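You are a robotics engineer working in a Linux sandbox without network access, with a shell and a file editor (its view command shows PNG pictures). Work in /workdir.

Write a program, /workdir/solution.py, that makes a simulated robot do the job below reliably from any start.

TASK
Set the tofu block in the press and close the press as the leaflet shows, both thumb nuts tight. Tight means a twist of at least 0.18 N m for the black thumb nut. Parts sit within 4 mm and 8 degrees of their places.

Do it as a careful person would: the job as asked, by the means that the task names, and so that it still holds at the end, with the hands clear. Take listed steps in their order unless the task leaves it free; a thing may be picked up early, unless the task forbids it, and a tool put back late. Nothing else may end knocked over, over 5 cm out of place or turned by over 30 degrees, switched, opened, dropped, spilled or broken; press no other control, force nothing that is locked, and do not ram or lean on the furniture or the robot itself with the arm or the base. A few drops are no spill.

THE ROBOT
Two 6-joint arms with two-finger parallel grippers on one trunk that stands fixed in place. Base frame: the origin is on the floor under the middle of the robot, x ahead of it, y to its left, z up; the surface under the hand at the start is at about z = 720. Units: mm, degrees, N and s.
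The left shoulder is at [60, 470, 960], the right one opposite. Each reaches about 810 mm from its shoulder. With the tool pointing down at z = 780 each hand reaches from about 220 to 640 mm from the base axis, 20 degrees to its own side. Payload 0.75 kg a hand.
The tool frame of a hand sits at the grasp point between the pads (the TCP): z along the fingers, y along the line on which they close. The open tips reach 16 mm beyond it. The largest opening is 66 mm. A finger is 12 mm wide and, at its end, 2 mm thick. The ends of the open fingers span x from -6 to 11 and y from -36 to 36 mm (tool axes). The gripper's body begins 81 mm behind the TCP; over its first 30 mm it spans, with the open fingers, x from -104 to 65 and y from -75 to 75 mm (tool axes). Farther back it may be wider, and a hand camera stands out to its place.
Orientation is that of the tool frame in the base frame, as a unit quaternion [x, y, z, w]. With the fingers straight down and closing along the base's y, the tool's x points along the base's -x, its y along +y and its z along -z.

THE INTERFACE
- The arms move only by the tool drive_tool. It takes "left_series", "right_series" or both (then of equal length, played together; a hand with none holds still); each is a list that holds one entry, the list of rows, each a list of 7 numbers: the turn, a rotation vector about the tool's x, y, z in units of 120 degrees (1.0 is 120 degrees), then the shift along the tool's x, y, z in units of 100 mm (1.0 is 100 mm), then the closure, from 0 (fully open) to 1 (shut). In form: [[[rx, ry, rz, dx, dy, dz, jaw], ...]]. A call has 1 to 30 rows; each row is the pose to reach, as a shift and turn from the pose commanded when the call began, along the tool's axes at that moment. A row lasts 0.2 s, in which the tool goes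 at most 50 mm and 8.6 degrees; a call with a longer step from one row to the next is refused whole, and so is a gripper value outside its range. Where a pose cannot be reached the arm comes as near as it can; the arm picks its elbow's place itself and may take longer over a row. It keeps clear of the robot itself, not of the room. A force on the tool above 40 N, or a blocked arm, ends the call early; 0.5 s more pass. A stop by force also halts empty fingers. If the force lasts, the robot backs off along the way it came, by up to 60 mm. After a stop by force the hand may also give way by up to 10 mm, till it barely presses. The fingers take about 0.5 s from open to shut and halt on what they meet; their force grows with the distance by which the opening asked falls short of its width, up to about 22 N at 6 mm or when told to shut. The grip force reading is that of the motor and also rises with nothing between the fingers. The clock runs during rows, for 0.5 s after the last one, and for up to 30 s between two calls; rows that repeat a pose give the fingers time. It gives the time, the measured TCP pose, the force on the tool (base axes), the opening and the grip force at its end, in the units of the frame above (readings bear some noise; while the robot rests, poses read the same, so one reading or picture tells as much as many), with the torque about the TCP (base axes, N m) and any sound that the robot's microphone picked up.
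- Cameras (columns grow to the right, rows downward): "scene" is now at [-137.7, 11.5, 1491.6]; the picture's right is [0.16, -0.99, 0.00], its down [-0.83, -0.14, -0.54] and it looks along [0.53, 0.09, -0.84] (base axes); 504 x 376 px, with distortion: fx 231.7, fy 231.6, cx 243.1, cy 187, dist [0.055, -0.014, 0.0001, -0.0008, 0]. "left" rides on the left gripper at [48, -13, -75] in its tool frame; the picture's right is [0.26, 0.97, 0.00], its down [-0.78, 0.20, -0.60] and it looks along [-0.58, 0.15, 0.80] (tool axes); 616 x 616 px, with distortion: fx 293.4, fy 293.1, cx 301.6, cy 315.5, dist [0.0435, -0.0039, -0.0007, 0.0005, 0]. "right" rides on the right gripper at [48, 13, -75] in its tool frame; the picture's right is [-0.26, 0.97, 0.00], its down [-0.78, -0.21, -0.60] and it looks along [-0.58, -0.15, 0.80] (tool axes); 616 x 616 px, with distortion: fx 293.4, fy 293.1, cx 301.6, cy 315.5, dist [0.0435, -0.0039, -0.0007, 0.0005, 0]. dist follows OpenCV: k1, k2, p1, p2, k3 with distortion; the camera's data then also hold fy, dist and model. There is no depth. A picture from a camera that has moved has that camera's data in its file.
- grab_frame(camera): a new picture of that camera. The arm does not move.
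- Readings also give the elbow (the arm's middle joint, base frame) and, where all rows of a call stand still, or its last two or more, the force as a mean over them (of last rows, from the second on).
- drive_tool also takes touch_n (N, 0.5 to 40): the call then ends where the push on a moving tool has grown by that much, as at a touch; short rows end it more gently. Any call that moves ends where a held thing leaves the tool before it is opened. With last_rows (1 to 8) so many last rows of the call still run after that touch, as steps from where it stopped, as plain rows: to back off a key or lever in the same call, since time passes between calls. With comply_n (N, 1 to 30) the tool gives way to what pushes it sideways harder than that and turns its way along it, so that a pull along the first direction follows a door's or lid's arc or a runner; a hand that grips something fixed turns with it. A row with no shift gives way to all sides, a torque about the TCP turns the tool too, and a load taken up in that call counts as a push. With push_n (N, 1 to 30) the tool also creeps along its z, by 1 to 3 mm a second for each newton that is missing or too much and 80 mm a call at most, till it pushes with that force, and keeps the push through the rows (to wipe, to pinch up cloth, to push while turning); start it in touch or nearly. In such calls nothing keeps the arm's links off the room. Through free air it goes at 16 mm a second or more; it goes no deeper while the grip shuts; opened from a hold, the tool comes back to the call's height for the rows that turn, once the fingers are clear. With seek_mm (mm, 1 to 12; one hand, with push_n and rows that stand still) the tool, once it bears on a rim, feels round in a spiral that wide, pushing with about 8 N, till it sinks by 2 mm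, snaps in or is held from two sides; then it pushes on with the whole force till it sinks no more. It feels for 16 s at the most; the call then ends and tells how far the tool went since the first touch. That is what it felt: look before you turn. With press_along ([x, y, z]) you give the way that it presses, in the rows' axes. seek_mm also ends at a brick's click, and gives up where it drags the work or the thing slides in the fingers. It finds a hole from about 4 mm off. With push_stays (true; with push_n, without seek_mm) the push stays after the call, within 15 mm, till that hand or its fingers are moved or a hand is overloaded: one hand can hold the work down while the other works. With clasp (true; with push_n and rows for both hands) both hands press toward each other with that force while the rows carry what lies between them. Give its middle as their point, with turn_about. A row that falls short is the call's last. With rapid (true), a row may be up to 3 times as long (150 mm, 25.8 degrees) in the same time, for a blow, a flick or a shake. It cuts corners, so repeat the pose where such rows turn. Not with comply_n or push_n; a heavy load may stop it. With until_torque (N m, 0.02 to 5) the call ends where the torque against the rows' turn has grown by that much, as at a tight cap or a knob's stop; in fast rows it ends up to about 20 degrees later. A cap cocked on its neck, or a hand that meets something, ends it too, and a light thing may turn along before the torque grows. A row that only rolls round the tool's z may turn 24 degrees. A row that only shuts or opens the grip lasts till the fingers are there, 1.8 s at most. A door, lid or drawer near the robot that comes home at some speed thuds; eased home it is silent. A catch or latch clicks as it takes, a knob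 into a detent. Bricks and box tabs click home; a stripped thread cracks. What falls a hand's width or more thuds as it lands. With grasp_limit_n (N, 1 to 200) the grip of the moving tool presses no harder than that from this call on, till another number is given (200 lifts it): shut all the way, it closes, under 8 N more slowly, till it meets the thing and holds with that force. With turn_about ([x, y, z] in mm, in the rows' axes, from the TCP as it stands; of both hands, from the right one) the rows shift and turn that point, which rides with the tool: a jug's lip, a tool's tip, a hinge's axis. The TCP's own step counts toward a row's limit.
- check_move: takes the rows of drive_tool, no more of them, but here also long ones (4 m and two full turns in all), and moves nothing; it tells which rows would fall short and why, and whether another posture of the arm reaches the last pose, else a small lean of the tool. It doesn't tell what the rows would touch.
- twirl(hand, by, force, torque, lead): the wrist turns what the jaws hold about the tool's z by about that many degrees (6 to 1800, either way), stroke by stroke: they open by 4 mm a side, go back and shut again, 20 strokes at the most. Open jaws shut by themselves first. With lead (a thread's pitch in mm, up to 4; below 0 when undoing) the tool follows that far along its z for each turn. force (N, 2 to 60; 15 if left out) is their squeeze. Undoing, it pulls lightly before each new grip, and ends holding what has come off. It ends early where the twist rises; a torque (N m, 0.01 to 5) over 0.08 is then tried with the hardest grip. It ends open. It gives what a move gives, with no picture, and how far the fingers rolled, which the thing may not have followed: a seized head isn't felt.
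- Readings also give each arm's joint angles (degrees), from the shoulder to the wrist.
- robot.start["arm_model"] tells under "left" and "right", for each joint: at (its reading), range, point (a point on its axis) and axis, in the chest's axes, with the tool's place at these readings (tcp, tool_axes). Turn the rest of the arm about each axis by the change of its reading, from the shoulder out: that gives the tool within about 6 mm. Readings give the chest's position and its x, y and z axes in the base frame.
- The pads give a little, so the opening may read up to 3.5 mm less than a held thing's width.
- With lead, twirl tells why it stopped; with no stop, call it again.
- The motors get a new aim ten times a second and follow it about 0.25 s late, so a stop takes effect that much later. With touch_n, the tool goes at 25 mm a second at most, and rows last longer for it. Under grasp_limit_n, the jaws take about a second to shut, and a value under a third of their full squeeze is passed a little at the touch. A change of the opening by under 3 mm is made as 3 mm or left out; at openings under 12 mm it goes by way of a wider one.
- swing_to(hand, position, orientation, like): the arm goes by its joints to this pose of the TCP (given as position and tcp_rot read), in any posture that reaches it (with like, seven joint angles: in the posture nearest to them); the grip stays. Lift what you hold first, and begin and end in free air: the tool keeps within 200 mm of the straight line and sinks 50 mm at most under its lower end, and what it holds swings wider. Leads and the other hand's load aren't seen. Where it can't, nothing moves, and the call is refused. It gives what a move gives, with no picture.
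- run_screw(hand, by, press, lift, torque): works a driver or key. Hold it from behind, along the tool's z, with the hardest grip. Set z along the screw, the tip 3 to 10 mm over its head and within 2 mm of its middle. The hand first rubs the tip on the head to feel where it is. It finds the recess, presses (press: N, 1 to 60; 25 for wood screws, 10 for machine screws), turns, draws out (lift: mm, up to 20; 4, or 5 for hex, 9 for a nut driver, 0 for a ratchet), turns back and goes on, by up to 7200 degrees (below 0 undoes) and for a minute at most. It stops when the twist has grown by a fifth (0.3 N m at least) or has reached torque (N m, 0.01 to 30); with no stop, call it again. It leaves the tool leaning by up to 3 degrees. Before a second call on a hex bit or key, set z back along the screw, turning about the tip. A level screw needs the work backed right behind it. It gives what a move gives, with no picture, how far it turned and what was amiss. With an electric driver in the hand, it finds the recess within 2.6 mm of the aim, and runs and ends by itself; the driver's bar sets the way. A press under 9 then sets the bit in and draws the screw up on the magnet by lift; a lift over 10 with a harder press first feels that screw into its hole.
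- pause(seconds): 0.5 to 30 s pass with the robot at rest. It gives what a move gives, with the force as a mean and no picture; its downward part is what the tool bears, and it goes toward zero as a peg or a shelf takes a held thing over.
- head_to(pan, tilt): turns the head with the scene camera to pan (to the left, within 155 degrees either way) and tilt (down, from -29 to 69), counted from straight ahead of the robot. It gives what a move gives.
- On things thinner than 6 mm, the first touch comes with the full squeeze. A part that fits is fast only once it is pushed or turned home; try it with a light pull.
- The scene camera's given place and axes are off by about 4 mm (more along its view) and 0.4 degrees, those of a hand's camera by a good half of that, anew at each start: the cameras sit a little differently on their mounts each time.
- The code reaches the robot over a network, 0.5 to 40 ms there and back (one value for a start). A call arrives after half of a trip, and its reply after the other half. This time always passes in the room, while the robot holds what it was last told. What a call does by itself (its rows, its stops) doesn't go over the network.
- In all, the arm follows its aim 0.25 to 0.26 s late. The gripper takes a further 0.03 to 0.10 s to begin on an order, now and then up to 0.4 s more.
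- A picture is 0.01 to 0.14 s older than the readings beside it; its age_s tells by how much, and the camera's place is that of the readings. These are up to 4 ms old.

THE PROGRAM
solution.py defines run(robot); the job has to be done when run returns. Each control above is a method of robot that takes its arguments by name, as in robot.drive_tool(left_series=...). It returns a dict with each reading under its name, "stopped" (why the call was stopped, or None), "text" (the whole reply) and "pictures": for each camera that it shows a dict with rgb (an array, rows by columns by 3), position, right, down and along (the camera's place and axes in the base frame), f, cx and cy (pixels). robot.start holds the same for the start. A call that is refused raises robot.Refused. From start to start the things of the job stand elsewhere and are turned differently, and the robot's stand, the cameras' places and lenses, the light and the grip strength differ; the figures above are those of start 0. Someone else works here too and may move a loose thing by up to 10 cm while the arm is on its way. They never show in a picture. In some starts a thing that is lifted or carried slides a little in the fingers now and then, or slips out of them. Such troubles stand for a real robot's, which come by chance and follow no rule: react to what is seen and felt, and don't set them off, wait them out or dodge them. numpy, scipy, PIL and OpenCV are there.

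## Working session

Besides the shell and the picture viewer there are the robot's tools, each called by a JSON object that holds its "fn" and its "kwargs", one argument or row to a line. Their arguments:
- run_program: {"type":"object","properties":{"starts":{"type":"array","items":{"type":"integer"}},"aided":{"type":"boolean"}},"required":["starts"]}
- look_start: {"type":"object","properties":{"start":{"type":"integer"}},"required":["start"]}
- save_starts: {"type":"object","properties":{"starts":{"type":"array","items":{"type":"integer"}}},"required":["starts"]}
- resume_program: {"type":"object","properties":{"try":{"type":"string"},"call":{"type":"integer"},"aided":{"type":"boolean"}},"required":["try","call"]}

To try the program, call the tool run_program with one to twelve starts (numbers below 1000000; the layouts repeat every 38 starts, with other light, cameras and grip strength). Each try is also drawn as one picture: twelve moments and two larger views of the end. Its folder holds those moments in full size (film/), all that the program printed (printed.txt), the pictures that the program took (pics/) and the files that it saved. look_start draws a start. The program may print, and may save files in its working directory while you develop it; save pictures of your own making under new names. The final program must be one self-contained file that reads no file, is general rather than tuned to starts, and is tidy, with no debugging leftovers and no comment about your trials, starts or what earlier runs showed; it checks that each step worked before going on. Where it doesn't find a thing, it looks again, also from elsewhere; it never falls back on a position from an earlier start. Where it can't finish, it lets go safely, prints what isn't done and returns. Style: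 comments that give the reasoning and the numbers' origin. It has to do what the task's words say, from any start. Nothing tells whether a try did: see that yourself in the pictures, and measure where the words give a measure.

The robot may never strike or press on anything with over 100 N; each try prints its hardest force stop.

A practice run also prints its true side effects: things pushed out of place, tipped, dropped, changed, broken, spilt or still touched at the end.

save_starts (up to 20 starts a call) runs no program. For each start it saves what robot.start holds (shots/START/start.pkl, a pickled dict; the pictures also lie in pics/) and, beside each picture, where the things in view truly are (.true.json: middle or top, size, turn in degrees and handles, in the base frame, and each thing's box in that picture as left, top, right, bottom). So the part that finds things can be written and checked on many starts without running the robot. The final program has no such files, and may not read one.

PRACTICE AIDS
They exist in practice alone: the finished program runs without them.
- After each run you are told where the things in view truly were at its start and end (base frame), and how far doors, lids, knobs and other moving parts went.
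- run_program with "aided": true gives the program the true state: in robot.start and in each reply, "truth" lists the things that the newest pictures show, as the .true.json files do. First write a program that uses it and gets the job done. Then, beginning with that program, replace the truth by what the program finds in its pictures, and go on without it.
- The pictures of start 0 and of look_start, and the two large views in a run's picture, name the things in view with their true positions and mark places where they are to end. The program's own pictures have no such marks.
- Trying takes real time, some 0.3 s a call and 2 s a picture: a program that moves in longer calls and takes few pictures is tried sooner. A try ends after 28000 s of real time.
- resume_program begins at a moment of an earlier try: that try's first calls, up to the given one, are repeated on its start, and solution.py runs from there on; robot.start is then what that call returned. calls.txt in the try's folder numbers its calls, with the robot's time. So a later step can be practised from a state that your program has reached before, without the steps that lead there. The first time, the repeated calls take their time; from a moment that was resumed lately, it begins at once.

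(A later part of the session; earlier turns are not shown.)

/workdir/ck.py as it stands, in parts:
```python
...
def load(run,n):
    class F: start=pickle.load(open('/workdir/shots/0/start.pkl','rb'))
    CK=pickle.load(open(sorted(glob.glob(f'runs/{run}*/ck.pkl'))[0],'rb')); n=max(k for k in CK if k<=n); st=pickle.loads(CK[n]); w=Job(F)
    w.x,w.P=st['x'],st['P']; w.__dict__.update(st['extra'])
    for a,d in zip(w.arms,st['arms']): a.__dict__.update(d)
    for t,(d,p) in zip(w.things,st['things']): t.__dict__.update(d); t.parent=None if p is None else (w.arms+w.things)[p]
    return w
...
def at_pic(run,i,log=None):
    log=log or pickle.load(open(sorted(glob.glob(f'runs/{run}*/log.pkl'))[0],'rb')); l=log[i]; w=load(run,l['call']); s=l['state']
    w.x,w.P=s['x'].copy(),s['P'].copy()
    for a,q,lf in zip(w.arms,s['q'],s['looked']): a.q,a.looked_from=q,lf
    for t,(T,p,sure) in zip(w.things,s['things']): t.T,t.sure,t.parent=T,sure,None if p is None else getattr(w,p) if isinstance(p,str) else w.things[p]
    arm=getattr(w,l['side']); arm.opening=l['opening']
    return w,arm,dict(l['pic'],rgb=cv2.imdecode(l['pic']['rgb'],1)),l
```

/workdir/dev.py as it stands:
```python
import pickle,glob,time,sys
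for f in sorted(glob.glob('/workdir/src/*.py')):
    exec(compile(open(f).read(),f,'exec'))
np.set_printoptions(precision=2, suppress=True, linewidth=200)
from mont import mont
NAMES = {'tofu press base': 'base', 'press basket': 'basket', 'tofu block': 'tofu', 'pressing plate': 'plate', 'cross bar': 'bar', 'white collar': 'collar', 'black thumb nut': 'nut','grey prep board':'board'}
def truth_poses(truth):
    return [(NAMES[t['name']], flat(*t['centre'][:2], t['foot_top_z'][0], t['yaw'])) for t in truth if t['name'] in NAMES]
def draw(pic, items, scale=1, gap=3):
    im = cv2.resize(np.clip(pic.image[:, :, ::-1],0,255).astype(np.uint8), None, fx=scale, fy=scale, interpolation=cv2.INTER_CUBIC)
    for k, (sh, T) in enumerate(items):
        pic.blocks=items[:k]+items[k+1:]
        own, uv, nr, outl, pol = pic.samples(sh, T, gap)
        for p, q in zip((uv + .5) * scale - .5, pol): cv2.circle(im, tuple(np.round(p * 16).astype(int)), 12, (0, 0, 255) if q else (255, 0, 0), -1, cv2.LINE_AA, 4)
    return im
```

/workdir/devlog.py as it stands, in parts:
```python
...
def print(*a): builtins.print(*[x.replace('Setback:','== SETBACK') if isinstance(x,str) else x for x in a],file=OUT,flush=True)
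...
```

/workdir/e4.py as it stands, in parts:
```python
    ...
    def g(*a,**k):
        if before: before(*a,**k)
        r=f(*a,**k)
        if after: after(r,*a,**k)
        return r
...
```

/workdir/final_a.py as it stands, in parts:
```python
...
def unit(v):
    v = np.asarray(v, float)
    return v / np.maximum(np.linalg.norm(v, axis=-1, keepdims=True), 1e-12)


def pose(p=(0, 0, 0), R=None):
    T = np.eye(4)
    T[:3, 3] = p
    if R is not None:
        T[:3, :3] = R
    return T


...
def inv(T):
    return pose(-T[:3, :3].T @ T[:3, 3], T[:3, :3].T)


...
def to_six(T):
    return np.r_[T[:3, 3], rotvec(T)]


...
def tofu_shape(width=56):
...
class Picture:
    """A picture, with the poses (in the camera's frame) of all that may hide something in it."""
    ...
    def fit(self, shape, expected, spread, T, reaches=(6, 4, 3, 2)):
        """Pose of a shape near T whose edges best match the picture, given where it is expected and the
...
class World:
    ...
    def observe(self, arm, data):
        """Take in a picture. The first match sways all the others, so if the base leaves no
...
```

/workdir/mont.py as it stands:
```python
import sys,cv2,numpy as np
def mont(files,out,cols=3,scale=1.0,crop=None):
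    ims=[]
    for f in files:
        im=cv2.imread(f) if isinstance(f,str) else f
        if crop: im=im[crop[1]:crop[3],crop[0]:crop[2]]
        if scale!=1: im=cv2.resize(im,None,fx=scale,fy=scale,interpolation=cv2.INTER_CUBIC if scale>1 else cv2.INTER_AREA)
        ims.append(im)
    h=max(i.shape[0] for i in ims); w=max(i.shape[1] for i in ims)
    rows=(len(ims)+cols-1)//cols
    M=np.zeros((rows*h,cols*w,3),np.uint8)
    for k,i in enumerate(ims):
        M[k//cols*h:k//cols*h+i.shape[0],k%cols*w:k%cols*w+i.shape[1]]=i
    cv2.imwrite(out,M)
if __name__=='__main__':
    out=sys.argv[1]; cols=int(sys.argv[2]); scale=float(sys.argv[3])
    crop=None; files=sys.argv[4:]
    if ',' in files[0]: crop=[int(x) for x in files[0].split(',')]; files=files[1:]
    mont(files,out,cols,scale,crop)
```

```bash
cd /workdir; cat src/g_move.py; cat t67.py; cat t68.py
```

```text
# ---------------------------------------------------------------- moving hands and things

SAFE = 900.0                                                # height of the TCP at which a load clears the posts


def raised(T, height):
    return pose((0, 0, height)) @ T


def plumb(T, U):
    """Does one pose lie over the other, give or take what the arm and a new look make up for?"""
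    return np.linalg.norm((T - U)[:2, 3]) < 15 and np.linalg.norm(rotvec(inv(T) @ U)) < 12


def parked(side):
    """Beside the board, out of the head camera's and the other hand's way."""
    return downward((300, 430 if side == 'left' else -430, 1000), 0)


class Hands(Planner):
    """Moves that go by what the cameras have shown."""

    def load(self, arm):
        return next((thing for thing in self.known() if thing.parent is arm), None)

    def jostle(self):
        """A touch may have shifted the press, and its parts within their play."""
        for thing in self.known():
            if thing is self.base:
                self.loosen(thing, [0.5, 0.5, 0, 0, 0, 0.2])
            elif thing.parent is self.base:
                self.loosen(thing, [0.4, 0.4, 0.3, 0.3, 0.3, 0.3])

    def look(self, arm):
        data = self.robot.grab_frame(camera=arm.side)['pictures'][arm.side]
        squashed = self.tofu.parent is arm and self.tofu.width == 56
        self.tofu.shape = tofu_shape(min(56, arm.opening + 1) if squashed else 56)
        self.review(self.observe(arm, data), arm)

    def joints(self, arm, T, roll=0.0):
        """The readings at which the tool truly is at T."""
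        true = backward(arm.side, within_reach(arm.side, T, 599), roll)
        return true - self.joint_error(arm, true - self.joint_error(arm, true))

    def go(self, arm, *poses, step=35.0):
        """Straight from pose to pose."""
        path = [arm.q]
        for T in poses:
            path += arm.line(path[-1], self.joints(arm, T), step)
        arm.follow(path[1:])

    def clear(self, arm, start, goal):
        """Does a hand with its load pass all things on the way between two poses? It strays by up to
        7 mm, and a long load may dip by 8 more with a small slide."""
        load, hand = self.load(arm), hand_shape(round(arm.opening))
        path = [self.reached(arm, q) for q in arm.line(self.joints(arm, start), self.joints(arm, goal), 15)]
        others = self.obstacles(load) + [(self.board.shape, self.where(self.board))]
        return all(self.off_deck(arm, T, hand) > 3 for T in path) and all(
            min(gap(load.shape, T @ load.T, *other) - 8 * (load.period > 60), gap(hand, T, *other)) > 14 for T in path for other in others)

    def travel(self, arm, T, height=SAFE):
        """Up, over all things and down to T; the other hand makes way first."""
        other = self.arms[arm is self.left]
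        if np.linalg.norm(self.tool(other)[:3, 3] - parked(other.side)[:3, 3]) > 60:
            self.park(other)
        over = [raised(U, max(0, height - U[2, 3])) for U in (self.tool(arm), T)]
        self.go(arm, *([] if plumb(*over) else over), T, step=25 if self.load(arm) else 40)

    def convey(self, arm, thing, support, spot, height):
        """Carry the load to a height over a spot, which is a pose in the support's frame. It goes in
        legs, each no higher than it must be, so that it would not fall far. A long load may swing down
        in the fingers and then catch on a post, so it is looked at before each leg."""
        for _ in range(12):
            if thing.period > 60:
                self.watch(arm, thing)
            else:
                self.look(arm)
            now, goal = self.tool(arm), raised(self.where(support) @ spot, height) @ inv(thing.T)
            if plumb(now, goal):
                return self.go(arm, goal, step=20)
            path, legs = arm.line(arm.q, self.joints(arm, goal), 10), 1 + int(np.linalg.norm((goal - now)[:2, 3]) / 110)
            end, lowest = self.reached(arm, path[(len(path) - 1) // legs]), goal[2, 3] if legs == 1 else min(now[2, 3], goal[2, 3])
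            for z in lowest + np.arange(0, 200, 12):
                start, end = raised(now, max(0, z - now[2, 3])), raised(end, z - end[2, 3])
                if z > SAFE or self.clear(arm, start, end):
                    break
            if z > now[2, 3] + 25:
                self.go(arm, start, step=25)
                continue
            self.go(arm, start, end, step=25)
            if legs == 1 and z == lowest:
                return
        raise Setback('the %s finds no way to its place' % thing.kind)

    def park(self, arm):
        now = self.tool(arm)
        self.go(arm, raised(now, max(0, SAFE + 30 - now[2, 3])), parked(arm.side), step=42)

    def sink(self, arm, goal, way=(0, 0, -1), step=3.5):
        """Come in slowly along a line through the goal: such a move ends within about 0.5 mm of the
        line, which no small correction would. Returns the fingertips' miss: beside the line, and short."""
        def miss():
            off = apply(goal, TIP) - apply(self.tool(arm), TIP)
            return np.linalg.norm(np.cross(off, way)), off @ way

        self.go(arm, pose(-np.array(way) * max(miss()[1] - 2, 7)) @ goal, goal, step=step)
        if miss()[1] > 2 and arm.push < 3.5:                # short, though nothing holds it up
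            self.go(arm, pose(np.array(way) * miss()[1] / 2) @ goal, step=step)
        return miss()

    def holds(self, arm, thing):
        """Do the fingers stand and press as they should on that thing? The pads give by up to 3.5 mm."""
        least = max(thing.width - (13 if thing is self.tofu else 4), 1)
        return not arm.lost and least < arm.opening < least + 10 and arm.squeeze > 2.5

    def pick(self, thing, route):
        """Take a thing as a route has it. Tofu slides below 4 N and keeps a dent from 7 N on; under a
        limit of 7.7 the fingers shut slowly and come to press with about 5.5 N, once it has had time
        to give. The base is pinched aslant, so a hard grip would tip it."""
        _, arm, G, width, opening, _ = route
        planned, points = self.where(thing) @ G, apply(inv(G), thing.shape.cloud)
        depth = TIP[2] - points[np.all(np.abs(points[:, :2]) < [15, opening / 2 + 15], axis=1), 2].min()
        for move, height in ((self.travel, depth + 70), (partial(self.go, step=12), depth + 10)):
            move(arm, self.where(thing) @ G @ pose((0, 0, -height)))
            self.look(arm)
            thing.sure, change = thing.seen, thing.seen and to_six(inv(planned) @ self.where(thing) @ G)
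            if not thing.seen or np.linalg.norm(change[:3]) > 12 or np.linalg.norm(change[3:]) > 8:
                raise Setback('the %s is not as it was' % thing.kind)
            if abs(arm.opening - opening) > 3:
                arm.grip(opening)
        goal = self.where(thing) @ G
        for _ in range(2):
            beside, short = self.sink(arm, goal, goal[:3, 2], 5)
            if beside < 2 and short < 3.5:
                break
        if short > 4.5:
            raise Setback('the fingers do not get round the %s' % thing.kind)
        thing.came_from = thing.bound_for = self.where(thing)
        arm.lost, thing.width, thing.views = False, width, []
        self.put(thing, thing.came_from, [0.1] * 6, arm)
        self.slide(thing, SEIZED)
        arm.grip(0, *{'tofu': (7.7, 8), 'base': (6,)}.get(thing.kind, ()))
        if not self.holds(arm, thing):
            raise Setback('the fingers have missed the %s' % thing.kind)

    def above(self, thing, goal):
        """How far the highest corner of a thing's underside is over its goal."""
        corners = level(rectangle(*thing.shape.high[:2] * (1 if thing.period > 60 else 0.5)), 0)
        return apply(inv(goal) @ self.where(thing), corners)[:, 2].max()

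    def watch(self, arm, thing, support=None):
        """Look at the load, and at the base if it is to be set on that."""
        for _ in range(2):
            self.look(arm)
            if thing.seen and (support is not self.base or support.seen):
                return
        missed = support if thing.seen else thing
        missed.sure = False
        raise Setback('the %s is not where it was' % missed.kind)

    def hover(self, arm, thing, support, spot, height):
        """Bring the load to a height plumb over a spot."""
        for _ in range(2):
            self.go(arm, raised(self.where(support) @ spot, height) @ inv(thing.T), step=8)
            self.watch(arm, thing, support)
            if np.linalg.norm(self.offset(thing, support, spot)[:2]) < 3:
                break

    def offset(self, thing, support, spot):
        return (inv(self.where(support) @ spot) @ self.where(thing))[:3, 3]

    def lower(self, arm, thing, support, spot, height):
        self.sink(arm, raised(self.where(support) @ spot, height) @ inv(thing.T))
        self.jostle()
        self.watch(arm, thing, support)
        return self.above(thing, self.where(support) @ spot)

    def bring(self, arm, thing, support, spot, height):
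        """Lift the load and carry it to a height over a spot."""
        thing.bound_for = self.where(support) @ spot
        self.go(arm, raised(self.tool(arm), 30), step=8)
        self.convey(arm, thing, support, spot, height)
        self.watch(arm, thing, support)

    def place(self, arm, thing, support, spot, entry=0):
        """Set the load on a spot; entry is the height over it at which it has to find its way in.
        The arm is soft, so it presses with a few newtons only where the load catches on an edge.
        A hole finds its post from 1.5 mm off, so further tries go round it. At a shallow entry they
        are spread along the press, the way in which pictures tell least."""
        self.bring(arm, thing, support, spot, entry + 30)
        way = 0
        for shift in np.r_[np.zeros((2, 2)), circle(2, n=6)] if entry > 10 else grid([0, 0.7, -1.5, 1.5, -3, 3], [0]):
            aim = pose((*way * shift, 0)) @ spot
            self.hover(arm, thing, support, aim, entry + 9)
            caught = entry > 10 and self.lower(arm, thing, support, aim, entry - 9) > entry - 2.5
            if not caught and self.lower(arm, thing, support, aim, -1.5) < (3.5 if 0 < entry < 10 else 5):
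                thing.tumbled = False
                return self.release(arm, thing, thing.bound_for[2, 3])
            way = way or -np.sign(self.offset(thing, support, pose(spot[:3, 3]))[0])
        raise Setback('the %s does not go home' % thing.kind)

    def drag(self, arm, thing, support, spot):
        """Slide the load to a spot without lifting it. Its friction bends the arm by a centimetre or
        so, which the aim has to make up for."""
        goal, beyond = self.where(support) @ spot, np.array([0, 0, -1.0])
        for _ in range(4):
            self.go(arm, pose(beyond) @ goal @ inv(thing.T), step=6)
            miss = (goal - self.where(thing))[:3, 3] * [1, 1, 0]
            if np.linalg.norm(miss) < 3.5:
                break
            beyond += miss * min(1, 8 / np.linalg.norm(miss))
        arm.follow([arm.q])
        self.release(arm, thing, BOARD_TOP)
        if np.linalg.norm((self.where(thing) - thing.came_from)[:2, 3]) < 3:
            raise Setback('the %s does not slide' % thing.kind)

    def tip(self, arm, thing, support, spot):
        """Set the load down as it is turned at the spot, and let it topple the rest of the way."""
        thing.bound_for, thing.tumbled = self.where(support) @ spot, True
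        if self.over_base(thing):                           # over the rim, then out from under the bar
            self.go(arm, raised(self.tool(arm), 12), raised(self.tool(arm), 12) @ pose((0, 0, -50)), step=6)
        self.go(arm, raised(self.tool(arm), 30), step=8)
        self.convey(arm, thing, support, spot, 30)
        self.look(arm)
        self.sink(arm, thing.bound_for @ inv(thing.T))
        self.release(arm, thing, BOARD_TOP)

    def over_base(self, thing):
        return thing is not self.base and self.within(self.base, self.where(thing)[:3, 3]) > 0

    def release(self, arm, thing, height):
        """Let go of the load, which comes to lie about that high, then back off and look at it."""
        T = self.where(thing)
        if not self.over_base(thing):
            self.put(thing, *min(self.resting(thing, T[:3, 3], yaw_of(T)), key=lambda rest: abs(rest[0][2, 3] - height)))
        else:
            self.put(thing, flat(*T[:2, 3], height, yaw_of(T)), [1.2, 1.2, 0.6, 0.5, 0.5, 1.2], self.base)
        thing.sure = False
        if arm.push > 8:                                    # a fingertip may be on the ground, and would jam
            arm.follow([arm.q])
        arm.grip(max(opening_for(thing.width), min(arm.opening + 10, 66)))
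        self.go(arm, self.tool(arm) @ pose((0, 0, -60)), step=15)
        arm.grip(66)
        self.look(arm)

    def put_back(self, arm, thing):
        """Get rid of a load after a setback: where it came from, unless it is no longer held."""
        thing.tumbled = thing is not self.base
        if not self.holds(arm, thing):
            below = [T[2, 3] for T in (thing.came_from, thing.bound_for) if np.linalg.norm((T - self.where(thing))[:2, 3]) < 8]
            return self.release(arm, thing, min(below, default=BOARD_TOP + FLOOR * self.over_base(thing)))
        if thing is not self.base and np.linalg.norm(self.where(thing)[:3, 3] - thing.came_from[:3, 3]) > 3:
            if thing.sure:
                self.convey(arm, thing, None, thing.came_from, 40)
            else:                                           # it may hang lower than it did
                self.travel(arm, raised(thing.came_from, 40) @ inv(thing.T), SAFE + 50 if thing.period > 60 else SAFE)
            self.sink(arm, thing.came_from @ inv(thing.T), step=5)
        self.release(arm, thing, thing.came_from[2, 3])

    def peer(self, point, yaw=0):
        """Look at a point on the board from near by, with the nearer hand turned that far from its arm."""
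        arm = min(self.arms, key=lambda arm: np.linalg.norm(point[:2] - SHOULDER[arm.side][:2]))
        outward = unit(point[:2] - SHOULDER[arm.side][:2])
        yaw += np.degrees(np.arctan2(outward[1], outward[0]))
        for lean in range(0, 46, 5):
            T = downward((*point[:2], BOARD_TOP), yaw, lean * outward) @ pose((0, 0, -185))
            T = raised(T, max(0, SAFE - T[2, 3]))
            if stretch(arm.side, T) < REACH:
                break
        self.travel(arm, T)
        self.look(arm)
"""replay of runs/044_start120: height of the first nut"""
__name__='x'; exec(open('t61.py').read())
D='runs/044_start120/pics/'
class F: start=pickle.load(open('shots/120/start.pkl','rb'))
def prepare():
    w=Job(F); w.overview(data(4)[1])
    for ns in ((7,8,11,14,16,19),(23,24,26,29,31,34)):
        print(w.calibrate(*goto(w,ns[0])))
        for n in ns[1:]:
            arm,d=goto(w,n); w.review(w.observe(arm,d),arm)
    w.put(w.base,flat(437,33,BOARD_TOP,-90),[5,5,.1,.03,.03,3])
    for t,p in ((w.basket,0),(w.tofu,0),(w.plate,0),(w.bar,0),(w.collars[0],1),(w.collars[1],-1)):
        w.put(t,w.seat(t,p),[1,1,.4,.4,.4,1],w.base); t.post=p; t.sure=True
    for t in w.nuts: t.T=None; t.sure=False
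    for n in (215,255): 
        arm,d=goto(w,n); w.observe(arm,d); line(w,n)
    return w
def say(w,n,b):
    print(n,' '.join('%s%.2f%s'%(t.kind[:4],t.matched,'' if t.seen else '!') for t in w.known() if t.matched),'| nut',to_six(b.T).round(1),'sd z %.2f'%np.sqrt(w.P[b.slot,b.slot][2,2]),'| bar',np.r_[w.bar.T[:3,3],w.bar.T[2,0]*76].round(1),'coll',w.collars[0].T[2,3].round(1),'base',to_six(w.where(w.base))[[0,1,2,5]].round(1),flush=True)
def turned(w,b,arm,deg):
    class A:
        q=np.zeros(6); twist=0
        def roll(s,d,**k): s.q=s.q+[0,0,0,0,0,d]
    w.turn_nut(A(),b,deg)
import copy
w0=prepare()
for yaw0 in range(0,60,20):
    w=copy.deepcopy(w0); b=w.nuts[0]; b.sure=True; b.post=1; print('--',yaw0)
    w.put(b,w.where(w.base)@flat(76,0,104,yaw0),[.15,.15,.5,.3,.3,15],w.base)
    for n in (286,347,357,366,376,384,394,403,412,420,429,440,452):
        arm,d=goto(w,n,51)
        if n>347: turned(w,b,arm,{440:20,452:40}.get(n,290))
        w.jostle(); w.observe(arm,d); say(w,n,b)
"""the base's fit in picture 357 of 044_start120"""
src=open('t67.py').read(); exec(src[:src.index('for yaw0')])
w=w0; b=w.nuts[0]; b.sure=True; b.post=1
w.put(b,w.where(w.base)@flat(76,0,104,40),[.15,.15,.5,.3,.3,15],w.base)
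for n in (286,347):
    arm,d=goto(w,n,51); w.jostle(); w.observe(arm,d); say(w,n,b)
pickle.dump((w.x,w.P,[(t.T,None if t.parent is None else w.things.index(t.parent),t.sure,t.post) for t in w.things],[a.looked_from for a in w.arms]),open('s120.pkl','wb'))
arm,d=goto(w,357,51); turned(w,b,arm,290); w.jostle(); w.forget(arm)
pic=Picture(d); pic.fingers=fingers_shape(51); w.stage(pic,arm,w.base)
ex,rate,spread=w.linear(arm,w.base); print('sd',np.sqrt(np.diag(spread)))
sh=w.base.shape; fits=[]
r=pic.match(sh,ex,spread); print('match',to_six(inv(ex)@r[0]),r[2],'post sd',np.sqrt(np.diag(np.linalg.inv(r[1]+np.linalg.inv(spread))))); fits.append(r)
rng=np.random.default_rng(0); R=[]
for k in range(40):
    s=r[0]@from_six(np.r_[rng.normal(size=3)*[1,1,2],0,0,0]); q=pic.fit(sh,ex,spread,s,(4,3,2))
    R.append(q)
for q in sorted(R,key=lambda q:-q[2])[::3]: print(to_six(inv(ex)@q[0]),round(q[2],3))
fits.append(max(R,key=lambda q:q[2])); ims=[]
for T,_,m in fits:
    own,px,nr,outl,side=pic.samples(sh,T,3); off,found=pic.snap(sh,px,nr,side,2); good=found&(np.abs(off)<0.7+0.2*pic.focal[0]/apply(T,own)[:,2])
    im=cv2.resize(np.clip((pic.image[:,:,::-1]/255)**0.7*290,0,255).astype(np.uint8),None,fx=3,fy=3,interpolation=cv2.INTER_CUBIC)
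    for p,f,g in zip(px,found,good): cv2.circle(im,tuple(((p+.5)*3).astype(int)),2,(255,0,0) if g else (0,165,255) if f else (0,0,255),-1)
    im=cv2.rotate(im,cv2.ROTATE_180)[700:1700,230:1180].copy(); cv2.putText(im,'%.2f'%m,(5,30),0,1,(0,0,0),2); ims.append(im)
cv2.imwrite('v/a.png',np.hstack(ims))
```

```bash
cd /workdir; cat t65.py; cat t66.py; cat devlog.py; ls runs | tail -12; ls runs/*044* | head -30
```

```text
"""sample spacing by foreshortened length: effect on matches and on the accuracy of held parts"""
from ck import *
import inspect,textwrap
src=open('src/d_see.py').read()
a=src.index('    def samples('); b=src.index('    def feature(')
code=textwrap.dedent(src[a:b])
old="length = np.linalg.norm(edges[:, 1] - edges[:, 0], axis=1) * self.focal[0]"
assert old in code
new=code.replace(old,"length = (np.linalg.norm(np.cross(ends[:, 1] - ends[:, 0], unit(ends.mean(1))), axis=1) + 1e-6) * self.focal[0]")
exec(new); S={'old':Picture.samples,'new':samples}
out=[]
runs=[r.split('/')[1] for r in sorted(glob.glob('runs/038*')+glob.glob('runs/041*'))]
for run in runs[int(sys.argv[1])::2]:
    log=pickle.load(open(f'runs/{run}/log.pkl','rb'))
    for i in range(10,len(log),2):
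        rec={}
        for m,f in S.items():
            Picture.samples=f
            w,arm,data,l=at_pic(run,i,log)
            if w.tofu.parent is arm: w.tofu.shape=tofu_shape(min(56,arm.opening+1))
            w.observe(arm,data)
            rec[m]=[(t.kind,t.matched,t.seen,None if t.T is None else w.where(t),t.parent is arm) for t in w.things]
        out.append((run,i,rec,l['truth']))
    pickle.dump(out,open(f'o{sys.argv[1]}.pkl','wb'))
from dev import *
import collections
o=pickle.load(open('o0.pkl','rb'))+pickle.load(open('o1.pkl','rb')); print(len(o))
S=collections.defaultdict(list); E=collections.defaultdict(list)
for run,i,rec,truth in o:
    for a,b in zip(rec['old'],rec['new']):
        if a[2] or b[2]: S[a[0]].append((a[1],b[1],a[2],b[2],np.linalg.norm((a[3]-b[3])[:3,3])))
for k,v in S.items():
    v=np.array(v,float); print('%-7s n %d lost %d gained %d | old %s new %s | moved %s'%(k,len(v),(v[:,2]>v[:,3]).sum(),(v[:,3]>v[:,2]).sum(),np.percentile(v[:,0],[2,10,50]),np.percentile(v[:,1],[2,10,50]),np.percentile(v[:,4],[50,95,100])))

# ---- dev logging
import pickle, time, os
np.set_printoptions(precision=2, suppress=True, linewidth=200)
NAMES = {'tofu press base': 'base', 'press basket': 'basket', 'tofu block': 'tofu', 'pressing plate': 'plate', 'cross bar': 'bar', 'white collar': 'collar', 'black thumb nut': 'nut','grey prep board':'board'}
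class Spy:
    def __init__(s, robot):
        s.r=robot; s.start=robot.start; s.Refused=robot.Refused; s.n=0; s.last=None; s.t=0; s.real={}; s.trace=open('trace.txt','w')
    def __getattr__(s,name):
        f=getattr(s.r,name)
        def call(**kw):
            s.n+=1; t0=time.time(); rep=f(**kw); s.last=rep; s.t=rep.get('time_s',s.t); s.real[name]=s.real.get(name,0)+time.time()-t0
            side='left' if 'left_series' in kw or kw.get('hand')=='left' else 'right'
            if name=='drive_tool': s.trace.write('%d %.1f real %.1f %s rows %d %s F %s M %s open %s grip %s pics %d\n'%(s.n,s.t,time.time()-t0,side,len(kw[side+'_series'][0]),rep[side+'_position'],rep[side+'_force'],rep[side+'_moment'],rep[side+'_opening'],rep[side+'_grip_force'],len(rep.get('pictures') or {}))); s.trace.flush()
            if any('out of reach' in k for k in rep): print('   [%d] STOPPED reach'%s.n,[v for k,v in rep.items() if 'out of reach' in k])
            if 'measured one' in rep['text'] and not rep.get('stopped'): print('   [%d] RESET'%s.n,rep['text'][:300])
            if rep.get('stopped'): print('   [%d] %s STOPPED: %s'%(s.n,name,rep['stopped']))
            if 'sound' in rep['text'].lower() or 'hear' in rep['text'].lower(): print('   [%d] sound'%s.n,[l for l in rep['text'].split('\n') if 'sound' in l.lower() or 'hear' in l.lower()])
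            return rep
        return call
LOG=[]; CK={}
_observe=World.observe
def observe(self,arm,data):
    state=dict(x=self.x.copy(),P=self.P.copy(),looked=[a.looked_from for a in self.arms],things=[(t.T,None if t.parent is None else t.parent.side if isinstance(t.parent,Arm) else self.things.index(t.parent),t.sure) for t in self.things],tumbled=[t.tumbled for t in self.things],q=[a.q for a in self.arms],seat=[a.seat for a in self.arms])
    pic=_observe(self,arm,data)
    truth=self.robot.last.get('truth')
    C=inv(self.camera(arm))
    LOG.append(dict(side=arm.side,pic=data,truth=truth,q=arm.q.copy(),opening=arm.opening,state=state,call=self.robot.n,
        poses=[(t.kind,C@self.where(t)) for t in self.known()],tool=C@self.tool(arm)))
    s='  pic%d [%d] %s z%.0f '%(len(LOG)-1,self.robot.n,arm.side[0],self.tool(arm)[2,3])+' '.join('%s%.2f%s'%(t.kind[:4],t.matched,'' if t.seen else '!') for t in self.known() if t.matched)
    held=[t for t in self.known() if t.parent is arm]
    if held:
        t=held[0]; E=inv(self.where(self.base))@self.where(t); s+=' | held %s rel %s'%(to_six(inv(getattr(self,'G',np.eye(4))@np.eye(4))@inv(t.T)).round(1),np.r_[E[:3,3],wrap(yaw_of(E),180),tilt_of(E)].round(1))
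        if truth:
            tp=[(NAMES[u['name']],flat(*u['centre'][:2],u['foot_top_z'][0],u['yaw'])) for u in truth if u['name'] in NAMES]
            B=[P for k,P in tp if k=='base']; H=[P for k,P in tp if k==t.kind]
            if B: self.trueB=B[0]
            if H and hasattr(self,'trueB'):
                B=self.trueB
                if abs(wrap(yaw_of(B)-yaw_of(self.where(self.base))))>90: B=B@flat(0,0,0,180)
                F=min((inv(B)@P for P in H),key=lambda F:np.linalg.norm(F[:3,3]-E[:3,3])); s+=' true %s'%np.r_[F[:3,3],wrap(yaw_of(F),180)].round(1)
    for t in self.things:
        if t.tumbled and t.parent is not arm:
            s+=' || %s est %s'%(t.kind,None if t.T is None else np.r_[apply(self.where(t),(t.shape.low+t.shape.high)/2),tilt_of(self.where(t))].round())
            s+=' true %s'%[np.r_[u['centre'],u['tilt']].astype(int).tolist() for u in truth or [] if NAMES.get(u['name'])==t.kind]
    print(s)
    return pic
World.observe=observe
TR=[]
_follow=Arm.follow
def follow(self,path):
    q0=self.q.copy(); _follow(self,path)
    TR.append(dict(n=self.robot.n,side=self.side,q0=q0,path=np.array(path),q=self.q.copy(),aim=self.aim.copy(),F=self.robot.last[self.side+'_force'],opening=self.opening,grip=self.squeeze))
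Arm.follow=follow
import builtins
OUT=open('out.txt','w')
def print(*a): builtins.print(*[x.replace('Setback:','== SETBACK') if isinstance(x,str) else x for x in a],file=OUT,flush=True)
_run=run
def run(robot):
    t0=time.time(); spy=Spy(robot)
    try: _run(spy)
    finally:
        for l in LOG: l['pic']=dict(l['pic'],rgb=cv2.imencode('.png',l['pic']['rgb'])[1])
        pickle.dump(LOG,open('log.pkl','wb')); pickle.dump(TR,open('tr.pkl','wb')); builtins.print('calls',spy.n,'pics',len(LOG),'sim %.0f real %.0f cpu %.0f'%(spy.t,time.time()-t0,time.process_time()),{k:round(v) for k,v in spy.real.items()})

def checkpoint(w,name,quiet=False):
    st=dict(x=w.x,P=w.P,n=w.robot.n,arms=[{k:v for k,v in a.__dict__.items() if k not in('robot','reply')} for a in w.arms],
        things=[({k:v for k,v in t.__dict__.items() if k not in('shape','parent','views')},None if t.parent is None else (w.arms+w.things).index(t.parent)) for t in w.things],
        extra={k:v for k,v in w.__dict__.items() if k not in('x','P','robot','arms','things','left','right','base','board','bar','plate','tofu','basket','nuts','collars') and isinstance(v,(int,float,np.ndarray,str,tuple))})
    CK[w.robot.n]=pickle.dumps(st); pickle.dump(CK,open('ck.pkl','wb')); print('-- call',w.robot.n,'t',w.robot.t)
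def restore(cls,robot,path,n=None):
    class F: start=pickle.load(open('/workdir/shots/0/start.pkl','rb'))
    w=cls(F); st=pickle.load(open(path,'rb')); st=pickle.loads(st[n]) if n is not None else st; w.robot=robot; robot.n=st['n']; w.x,w.P=st['x'],st['P']; w.__dict__.update(st['extra'])
    for a,d in zip(w.arms,st['arms']): a.__dict__.update(d); a.robot=robot
    for t,(d,p) in zip(w.things,st['things']): t.__dict__.update(d); t.parent=None if p is None else (w.arms+w.things)[p]
    return w

_step=Job.step
def step(self):
    checkpoint(self,str(self.robot.n),quiet=True); return _step(self)
Job.step=step

def hook(cls,name,before=None,after=None):
    f=getattr(cls,name)
    def g(*a,**k):
        if before: before(*a,**k)
        r=f(*a,**k)
        if after: after(r,*a,**k)
        return r
    setattr(cls,name,g)
hook(Hands,'sink',after=lambda r,s,arm,*a,**k: print('   sink',np.round(r,2),arm.push))
hook(Hands,'pick',after=lambda r,s,t,route: print('   gripped',route.arm.opening,route.arm.squeeze))
hook(Job,'carry',lambda s,t,r,sup,fin: print('==',getattr(fin,'__name__','install'),t.kind,r.arm.side,round(r.cost),r.end[:3,3].round(),to_six(r.grip).round()))
hook(Job,'search',lambda s,t: print('== search',t.kind))
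hook(Job,'screw',lambda s,nut,height,home: print('== screw',nut.post,round(height,1),home))
hook(Job,'turn_nut',after=lambda r,s,arm,nut,deg,**k: 'rest' in k and print('   twist',round(deg),round(arm.twist,2),round(arm.aim[5]-arm.q[5],2),arm.push,arm.opening))
hook(Job,'check_nut',after=lambda r,s,arm,nut: print('   nut',to_six(nut.T).round(1),to_six(s.where(s.base))[[0,1,5]].round(1)))
hook(Job,'seated',after=lambda r,s,t,post: r and print('== seated',t.kind,to_six(inv(s.seat(t,post))@s.where(t)).round(1)))
044_start114
044_start115
044_start117
044_start118
044_start119
044_start120
044_start121
044_start122
044_start124
044_start125
044_start127
044_start128
runs/044_start114:
calls.txt
film
film.png
pics
printed.txt
solution.py

runs/044_start115:
calls.txt
film
film.png
pics
printed.txt
solution.py

runs/044_start117:
calls.txt
film
film.png
pics
printed.txt
solution.py

runs/044_start118:
calls.txt
film
film.png
pics
printed.txt
```

```bash
cd /workdir; cat ck.py; cat t61.py | head -40; cat ed.py; cp -r src src_bak10; ls runs/*/log.pkl | wc -l; ls runs/*/log.pkl | tail -40
```

```text
from dev import *
def load(run,n):
    class F: start=pickle.load(open('/workdir/shots/0/start.pkl','rb'))
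    CK=pickle.load(open(sorted(glob.glob(f'runs/{run}*/ck.pkl'))[0],'rb')); n=max(k for k in CK if k<=n); st=pickle.loads(CK[n]); w=Job(F)
    w.x,w.P=st['x'],st['P']; w.__dict__.update(st['extra'])
    for a,d in zip(w.arms,st['arms']): a.__dict__.update(d)
    for t,(d,p) in zip(w.things,st['things']): t.__dict__.update(d); t.parent=None if p is None else (w.arms+w.things)[p]
    return w
def state(w):
    for t in w.things: print(t.kind,None if t.T is None else to_six(w.where(t)).round(1),'board',None if t.T is None else apply(inv(w.where(w.board)),w.where(t)[:3,3]).round(),t.sure,t.post)
def at_pic(run,i,log=None):
    log=log or pickle.load(open(sorted(glob.glob(f'runs/{run}*/log.pkl'))[0],'rb')); l=log[i]; w=load(run,l['call']); s=l['state']
    w.x,w.P=s['x'].copy(),s['P'].copy()
    for a,q,lf in zip(w.arms,s['q'],s['looked']): a.q,a.looked_from=q,lf
    for t,(T,p,sure) in zip(w.things,s['things']): t.T,t.sure,t.parent=T,sure,None if p is None else getattr(w,p) if isinstance(p,str) else w.things[p]
    arm=getattr(w,l['side']); arm.opening=l['opening']
    return w,arm,dict(l['pic'],rgb=cv2.imdecode(l['pic']['rgb'],1)),l
"""replay of runs/040_start104 from its saved pictures"""
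from dev import *
import json
D='runs/040_start104/pics/'
class F: start=pickle.load(open('shots/104/start.pkl','rb'))
def data(n):
    f=glob.glob(D+'%03d_*.png'%n)[0]; d=json.load(open(f[:-4]+'.json')); d['rgb']=cv2.imread(f)[:,:,::-1].copy(); return f.split('_')[-1][:-4],d
def goto(w,n,opening=65.9):
    side,d=data(n); arm=getattr(w,side)
    C=pose(d['position'],Rotation.from_matrix(np.c_[d['right'],d['down'],d['along']]).as_matrix())
    arm.q=backward(side,C@inv(arm.seat)); arm.opening=opening
    return arm,d
def line(w,n):
    print(n,' '.join('%s%.2f%s'%(t.kind[:4],t.matched,'' if t.seen else '!') for t in w.known() if t.matched),'| nuts',[None if t.T is None else (np.r_[w.where(t)[:3,3],tilt_of(w.where(t)),yaw_of(w.where(t))].round().tolist(),t.sure) for t in w.nuts],flush=True)
def build():
    w=Job(F); w.overview(data(4)[1])
    for ns in ((7,8,11,14,16,19),(23,24,27,30,32,35)):
        print(w.calibrate(*goto(w,ns[0])))
        for n in ns[1:]:
            arm,d=goto(w,n); w.review(w.observe(arm,d),arm); line(w,n)
    w.put(w.base,flat(436,37,BOARD_TOP,-88)@np.eye(4),[5,5,.1,.03,.03,3])
    for t,p in ((w.basket,0),(w.tofu,0),(w.plate,0),(w.bar,0),(w.collars[0],1),(w.collars[1],-1)):
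        w.put(t,w.seat(t,p),[1]*6,w.base); t.post=p; t.sure=True
    a,b=sorted(w.nuts,key=lambda t:w.where(t)[1,3])
    w.put(a,flat(408,-104,BOARD_TOP,0),[8,8,.3,.2,.2,20]); a.sure=False; a.tumbled=True
    for n,o in ((346,65.9),(350,65.9),(353,51)):
        arm,d=goto(w,n,o); w.review(w.observe(arm,d),arm); line(w,n)
    w.put(b,w.where(w.base)@flat(76,0,104,0),[.3,.3,1,.3,.3,20],w.base); b.post=1
    arm,d=goto(w,374,51); w.review(w.observe(arm,d),arm); line(w,374)
    return w,a
if __name__=='__main__':
    w,a=build()
    pickle.dump((w.x,w.P,[(t.T,None if t.parent is None else w.things.index(t.parent),t.sure,t.post,t.tumbled) for t in w.things]),open('s104.pkl','wb'))
    for n in (378,389,399,408,417):
        arm,d=goto(w,n); pic=w.observe(arm,d); line(w,n); t0=time.time(); w.review(pic,arm); print('   review %.0f s'%(time.time()-t0)); line(w,n)
def sub(f,*pairs):
    f='src/'+f if not f.endswith('devlog.py') else f
    s=open(f).read()
    for a,b in zip(pairs[::2],pairs[1::2]):
        assert s.count(a)==1,(f,a,s.count(a)); s=s.replace(a,b)
    open(f,'w').write(s)
def between(f,a,b,new):
    f='src/'+f
    s=open(f).read(); assert s.count(a)==1,(a,s.count(a)); i=s.index(a); j=s.index(b,i) if b else len(s); open(f,'w').write(s[:i]+new+s[j:])
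114
runs/032_start22/log.pkl
runs/033_start12/log.pkl
runs/033_start14/log.pkl
runs/033_start19/log.pkl
runs/033_start22/log.pkl
runs/033_start23/log.pkl
runs/033_start4/log.pkl
runs/034_start12/log.pkl
runs/034_start22/log.pkl
runs/034_start23/log.pkl
runs/034_start24/log.pkl
runs/034_start25/log.pkl
runs/034_start4/log.pkl
runs/035_start13/log.pkl
runs/035_start15/log.pkl
runs/035_start19/log.pkl
runs/035_start20/log.pkl
runs/035_start33/log.pkl
runs/035_start6/log.pkl
runs/037_start40/log.pkl
runs/037_start47/log.pkl
runs/037_start50/log.pkl
runs/037_start54/log.pkl
runs/037_start56/log.pkl
runs/037_start59/log.pkl
runs/037_start61/log.pkl
runs/037_start62/log.pkl
runs/038_start63/log.pkl
runs/038_start65/log.pkl
runs/038_start66/log.pkl
runs/038_start67/log.pkl
runs/038_start68/log.pkl
runs/038_start69/log.pkl
runs/038_start70/log.pkl
runs/038_start72/log.pkl
runs/038_start73/log.pkl
runs/038_start74/log.pkl
runs/038_start75/log.pkl
runs/041_start101/log.pkl
runs/041_start104/log.pkl
```

```bash
cd /workdir; export OMP_NUM_THREADS=1 OPENBLAS_NUM_THREADS=1; time python t68.py 2>&1 | tail -25; cat runs/044_start118/printed.txt
```

```text
True
True
215 base0.99 boar0.65 bar0.99 plat0.72 bask0.99 coll0.99 | nuts [None, None]
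255 base0.96 boar0.81 bar0.96 plat0.82 bask0.97 coll0.99 coll1.00 | nuts [None, None]
286 base0.99 boar0.98 bar0.74 bask0.93 nut0.88 coll1.00 | nut [ 75.8   0.3 104.3  -0.3  -0.   41.1] sd z 0.28 | bar [-0.1 -0.6 75.  -1. ] coll 87.1 base [440.7  35.6 729.1 -90. ]
347 base1.00 boar0.98 bar1.00 plat0.96 bask0.93 nut0.85 | nut [ 75.7   0.3 104.5  -0.3  -0.   41.1] sd z 0.31 | bar [ 0.  -0.7 75.2 -1.4] coll 87.2 base [440.8  35.5 729.1 -90.2]
sd [3.75 3.77 1.68 0.22 0.23 2.96]
match [-0.04  0.65 -4.46 -0.34 -0.38  0.11] 0.9360327266655536 post sd [0.08 0.07 0.45 0.17 0.14 0.06]
[-0.07  1.1   0.86  0.05  0.06  0.08] 0.991
[-0.07  1.1   0.86  0.05  0.07  0.08] 0.989
[-0.06  1.1   0.84  0.05  0.07  0.08] 0.988
[-0.07  1.1   0.86  0.05  0.07  0.08] 0.985
[-0.07  1.1   0.87  0.05  0.06  0.08] 0.985
[-0.07  1.1   0.86  0.05  0.06  0.08] 0.982
[-0.04  0.64 -4.58 -0.35 -0.39  0.11] 0.949
[-0.04  0.65 -4.48 -0.34 -0.39  0.11] 0.941
[-0.04  0.64 -4.51 -0.34 -0.39  0.11] 0.939
[-0.04  0.65 -4.45 -0.34 -0.38  0.11] 0.936
[-0.04  0.65 -4.44 -0.34 -0.39  0.11] 0.935
[-0.05  0.65 -4.43 -0.34 -0.38  0.1 ] 0.934
[-0.05  0.72 -3.65 -0.28 -0.31  0.1 ] 0.869
[-0.06  3.01 -2.44 -0.16 -0.18  0.09] 0.595
Setback: the collar does not go home.
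Setback: the nut is not as it was.
Setback: the nut is not as it was.
Setback: the collar is not as it was.
Setback: the right arm was stopped in row 5 (right hand): the held thing left the tool; the commanded pose is now the measured one.
Setback: the nut is not where it was.
The press is closed. The nuts were tightened to 0.43 and 0.38 N m.
real	0m22.944s
user	0m21.611s
sys	0m1.608s
```

```bash
cd /workdir; export OMP_NUM_THREADS=1 OPENBLAS_NUM_THREADS=1; cat > t69.py <<'E'
"""how often a better fit lies along the line of sight"""
from ck import *
REC=[]; CUR={}
_match=Picture.match
def match(self,shape,expected,spread):
    best=_match(self,shape,expected,spread)
    if best and 0.6<best[2]<0.975:
        ray=unit(best[0][:3,3]); own=best[0][:3,:3].T@ray; sd=np.sqrt(own@spread[:3,:3]@own)
        alt=[]
        for d in (-4,4):
            q=self.fit(shape,expected,spread,pose(ray*d)@best[0],(4,3,2))
            if q: alt.append(q)
        if alt:
            q=max(alt,key=lambda q:q[2]); c=[to_six(inv(expected)@f[0]) for f in (best,q)]
            REC.append(dict(CUR,kind=KIND.get(id(shape),'tofu'),sd=sd,m0=best[2],m1=q[2],d=(q[0]-best[0])[:3,3]@ray,dist=np.linalg.norm((q[0]-best[0])[:3,3]),chi=[v@np.linalg.solve(spread,v) for v in c],T=(best[0],q[0])))
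    return best
Picture.match=match
runs=[r.split('/')[1] for r in sorted(glob.glob('runs/038*')+glob.glob('runs/041*'))]
for run in runs[int(sys.argv[1])::2]:
    log=pickle.load(open(f'runs/{run}/log.pkl','rb'))
    for i in range(10,len(log)):
        w,arm,data,l=at_pic(run,i,log); CUR.update(run=run,i=i)
        KIND={id(t.shape):t.kind for t in w.things}
        if w.tofu.parent is arm: w.tofu.shape=tofu_shape(min(56,arm.opening+1))
        w.observe(arm,data)
    pickle.dump(REC,open(f'o{sys.argv[1]}.pkl','wb'))
E
(timeout 570 python t69.py 0 > n1.txt 2>&1 &) ; time timeout 570 python t69.py 1 > n2.txt 2>&1; tail -n 3 n1.txt n2.txt
```

```text
==> n1.txt <==

==> n2.txt <==
real	9m30.021s
user	8m45.170s
sys	0m28.733s
```

```bash
cd /workdir; sleep 3; cat > t70.py <<'E'
from dev import *
import collections
o=pickle.load(open('o0.pkl','rb'))+pickle.load(open('o1.pkl','rb')); print(len(o),collections.Counter(r['run'] for r in o))
for k in set(r['kind'] for r in o):
    v=[r for r in o if r['kind']==k]; g=[r for r in v if r['m1']>r['m0']+0.02 and r['dist']>1.5]
    print(k,len(v),'better elsewhere',len(g))
    for r in g[:25]: print('    ',r['run'],r['i'],'sd %.1f %.2f -> %.2f d %.1f chi %.0f %.0f'%(r['sd'],r['m0'],r['m1'],r['d'],*r['chi']))
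E
python t70.py
```

```text
3014 Counter({'038_start63': 848, '038_start66': 806, '038_start67': 713, '038_start65': 647})
plate 409 better elsewhere 1
     038_start66 141 sd 0.7 0.63 -> 0.97 d 0.3 chi 9 5
base 369 better elsewhere 10
     038_start63 44 sd 1.1 0.81 -> 0.93 d -1.5 chi 3 0
     038_start63 49 sd 0.9 0.93 -> 0.96 d 0.5 chi 0 4
     038_start63 49 sd 0.9 0.93 -> 0.96 d 0.5 chi 0 4
     038_start63 141 sd 1.7 0.71 -> 0.84 d -1.8 chi 5 11
     038_start66 14 sd 2.5 0.63 -> 0.74 d 0.9 chi 1 2
     038_start66 21 sd 2.6 0.71 -> 0.86 d -1.8 chi 2 2
     038_start66 134 sd 2.0 0.94 -> 0.98 d -4.2 chi 6 0
     038_start66 135 sd 1.8 0.85 -> 1.00 d -2.5 chi 2 3
     038_start65 13 sd 2.7 0.71 -> 0.83 d -1.0 chi 0 0
     038_start65 38 sd 1.2 0.95 -> 0.98 d -0.4 chi 1 0
bar 374 better elsewhere 0
collar 318 better elsewhere 0
tofu 84 better elsewhere 0
nut 638 better elsewhere 0
board 480 better elsewhere 5
     038_start63 20 sd 1.0 0.68 -> 0.77 d -2.5 chi 38 44
     038_start63 142 sd 0.7 0.88 -> 0.92 d -0.5 chi 45 61
     038_start63 142 sd 0.7 0.88 -> 0.92 d -0.5 chi 45 61
     038_start63 145 sd 0.7 0.68 -> 0.87 d -0.4 chi 13 29
     038_start66 115 sd 0.9 0.72 -> 0.77 d 1.4 chi 25 24
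basket 342 better elsewhere 0
```

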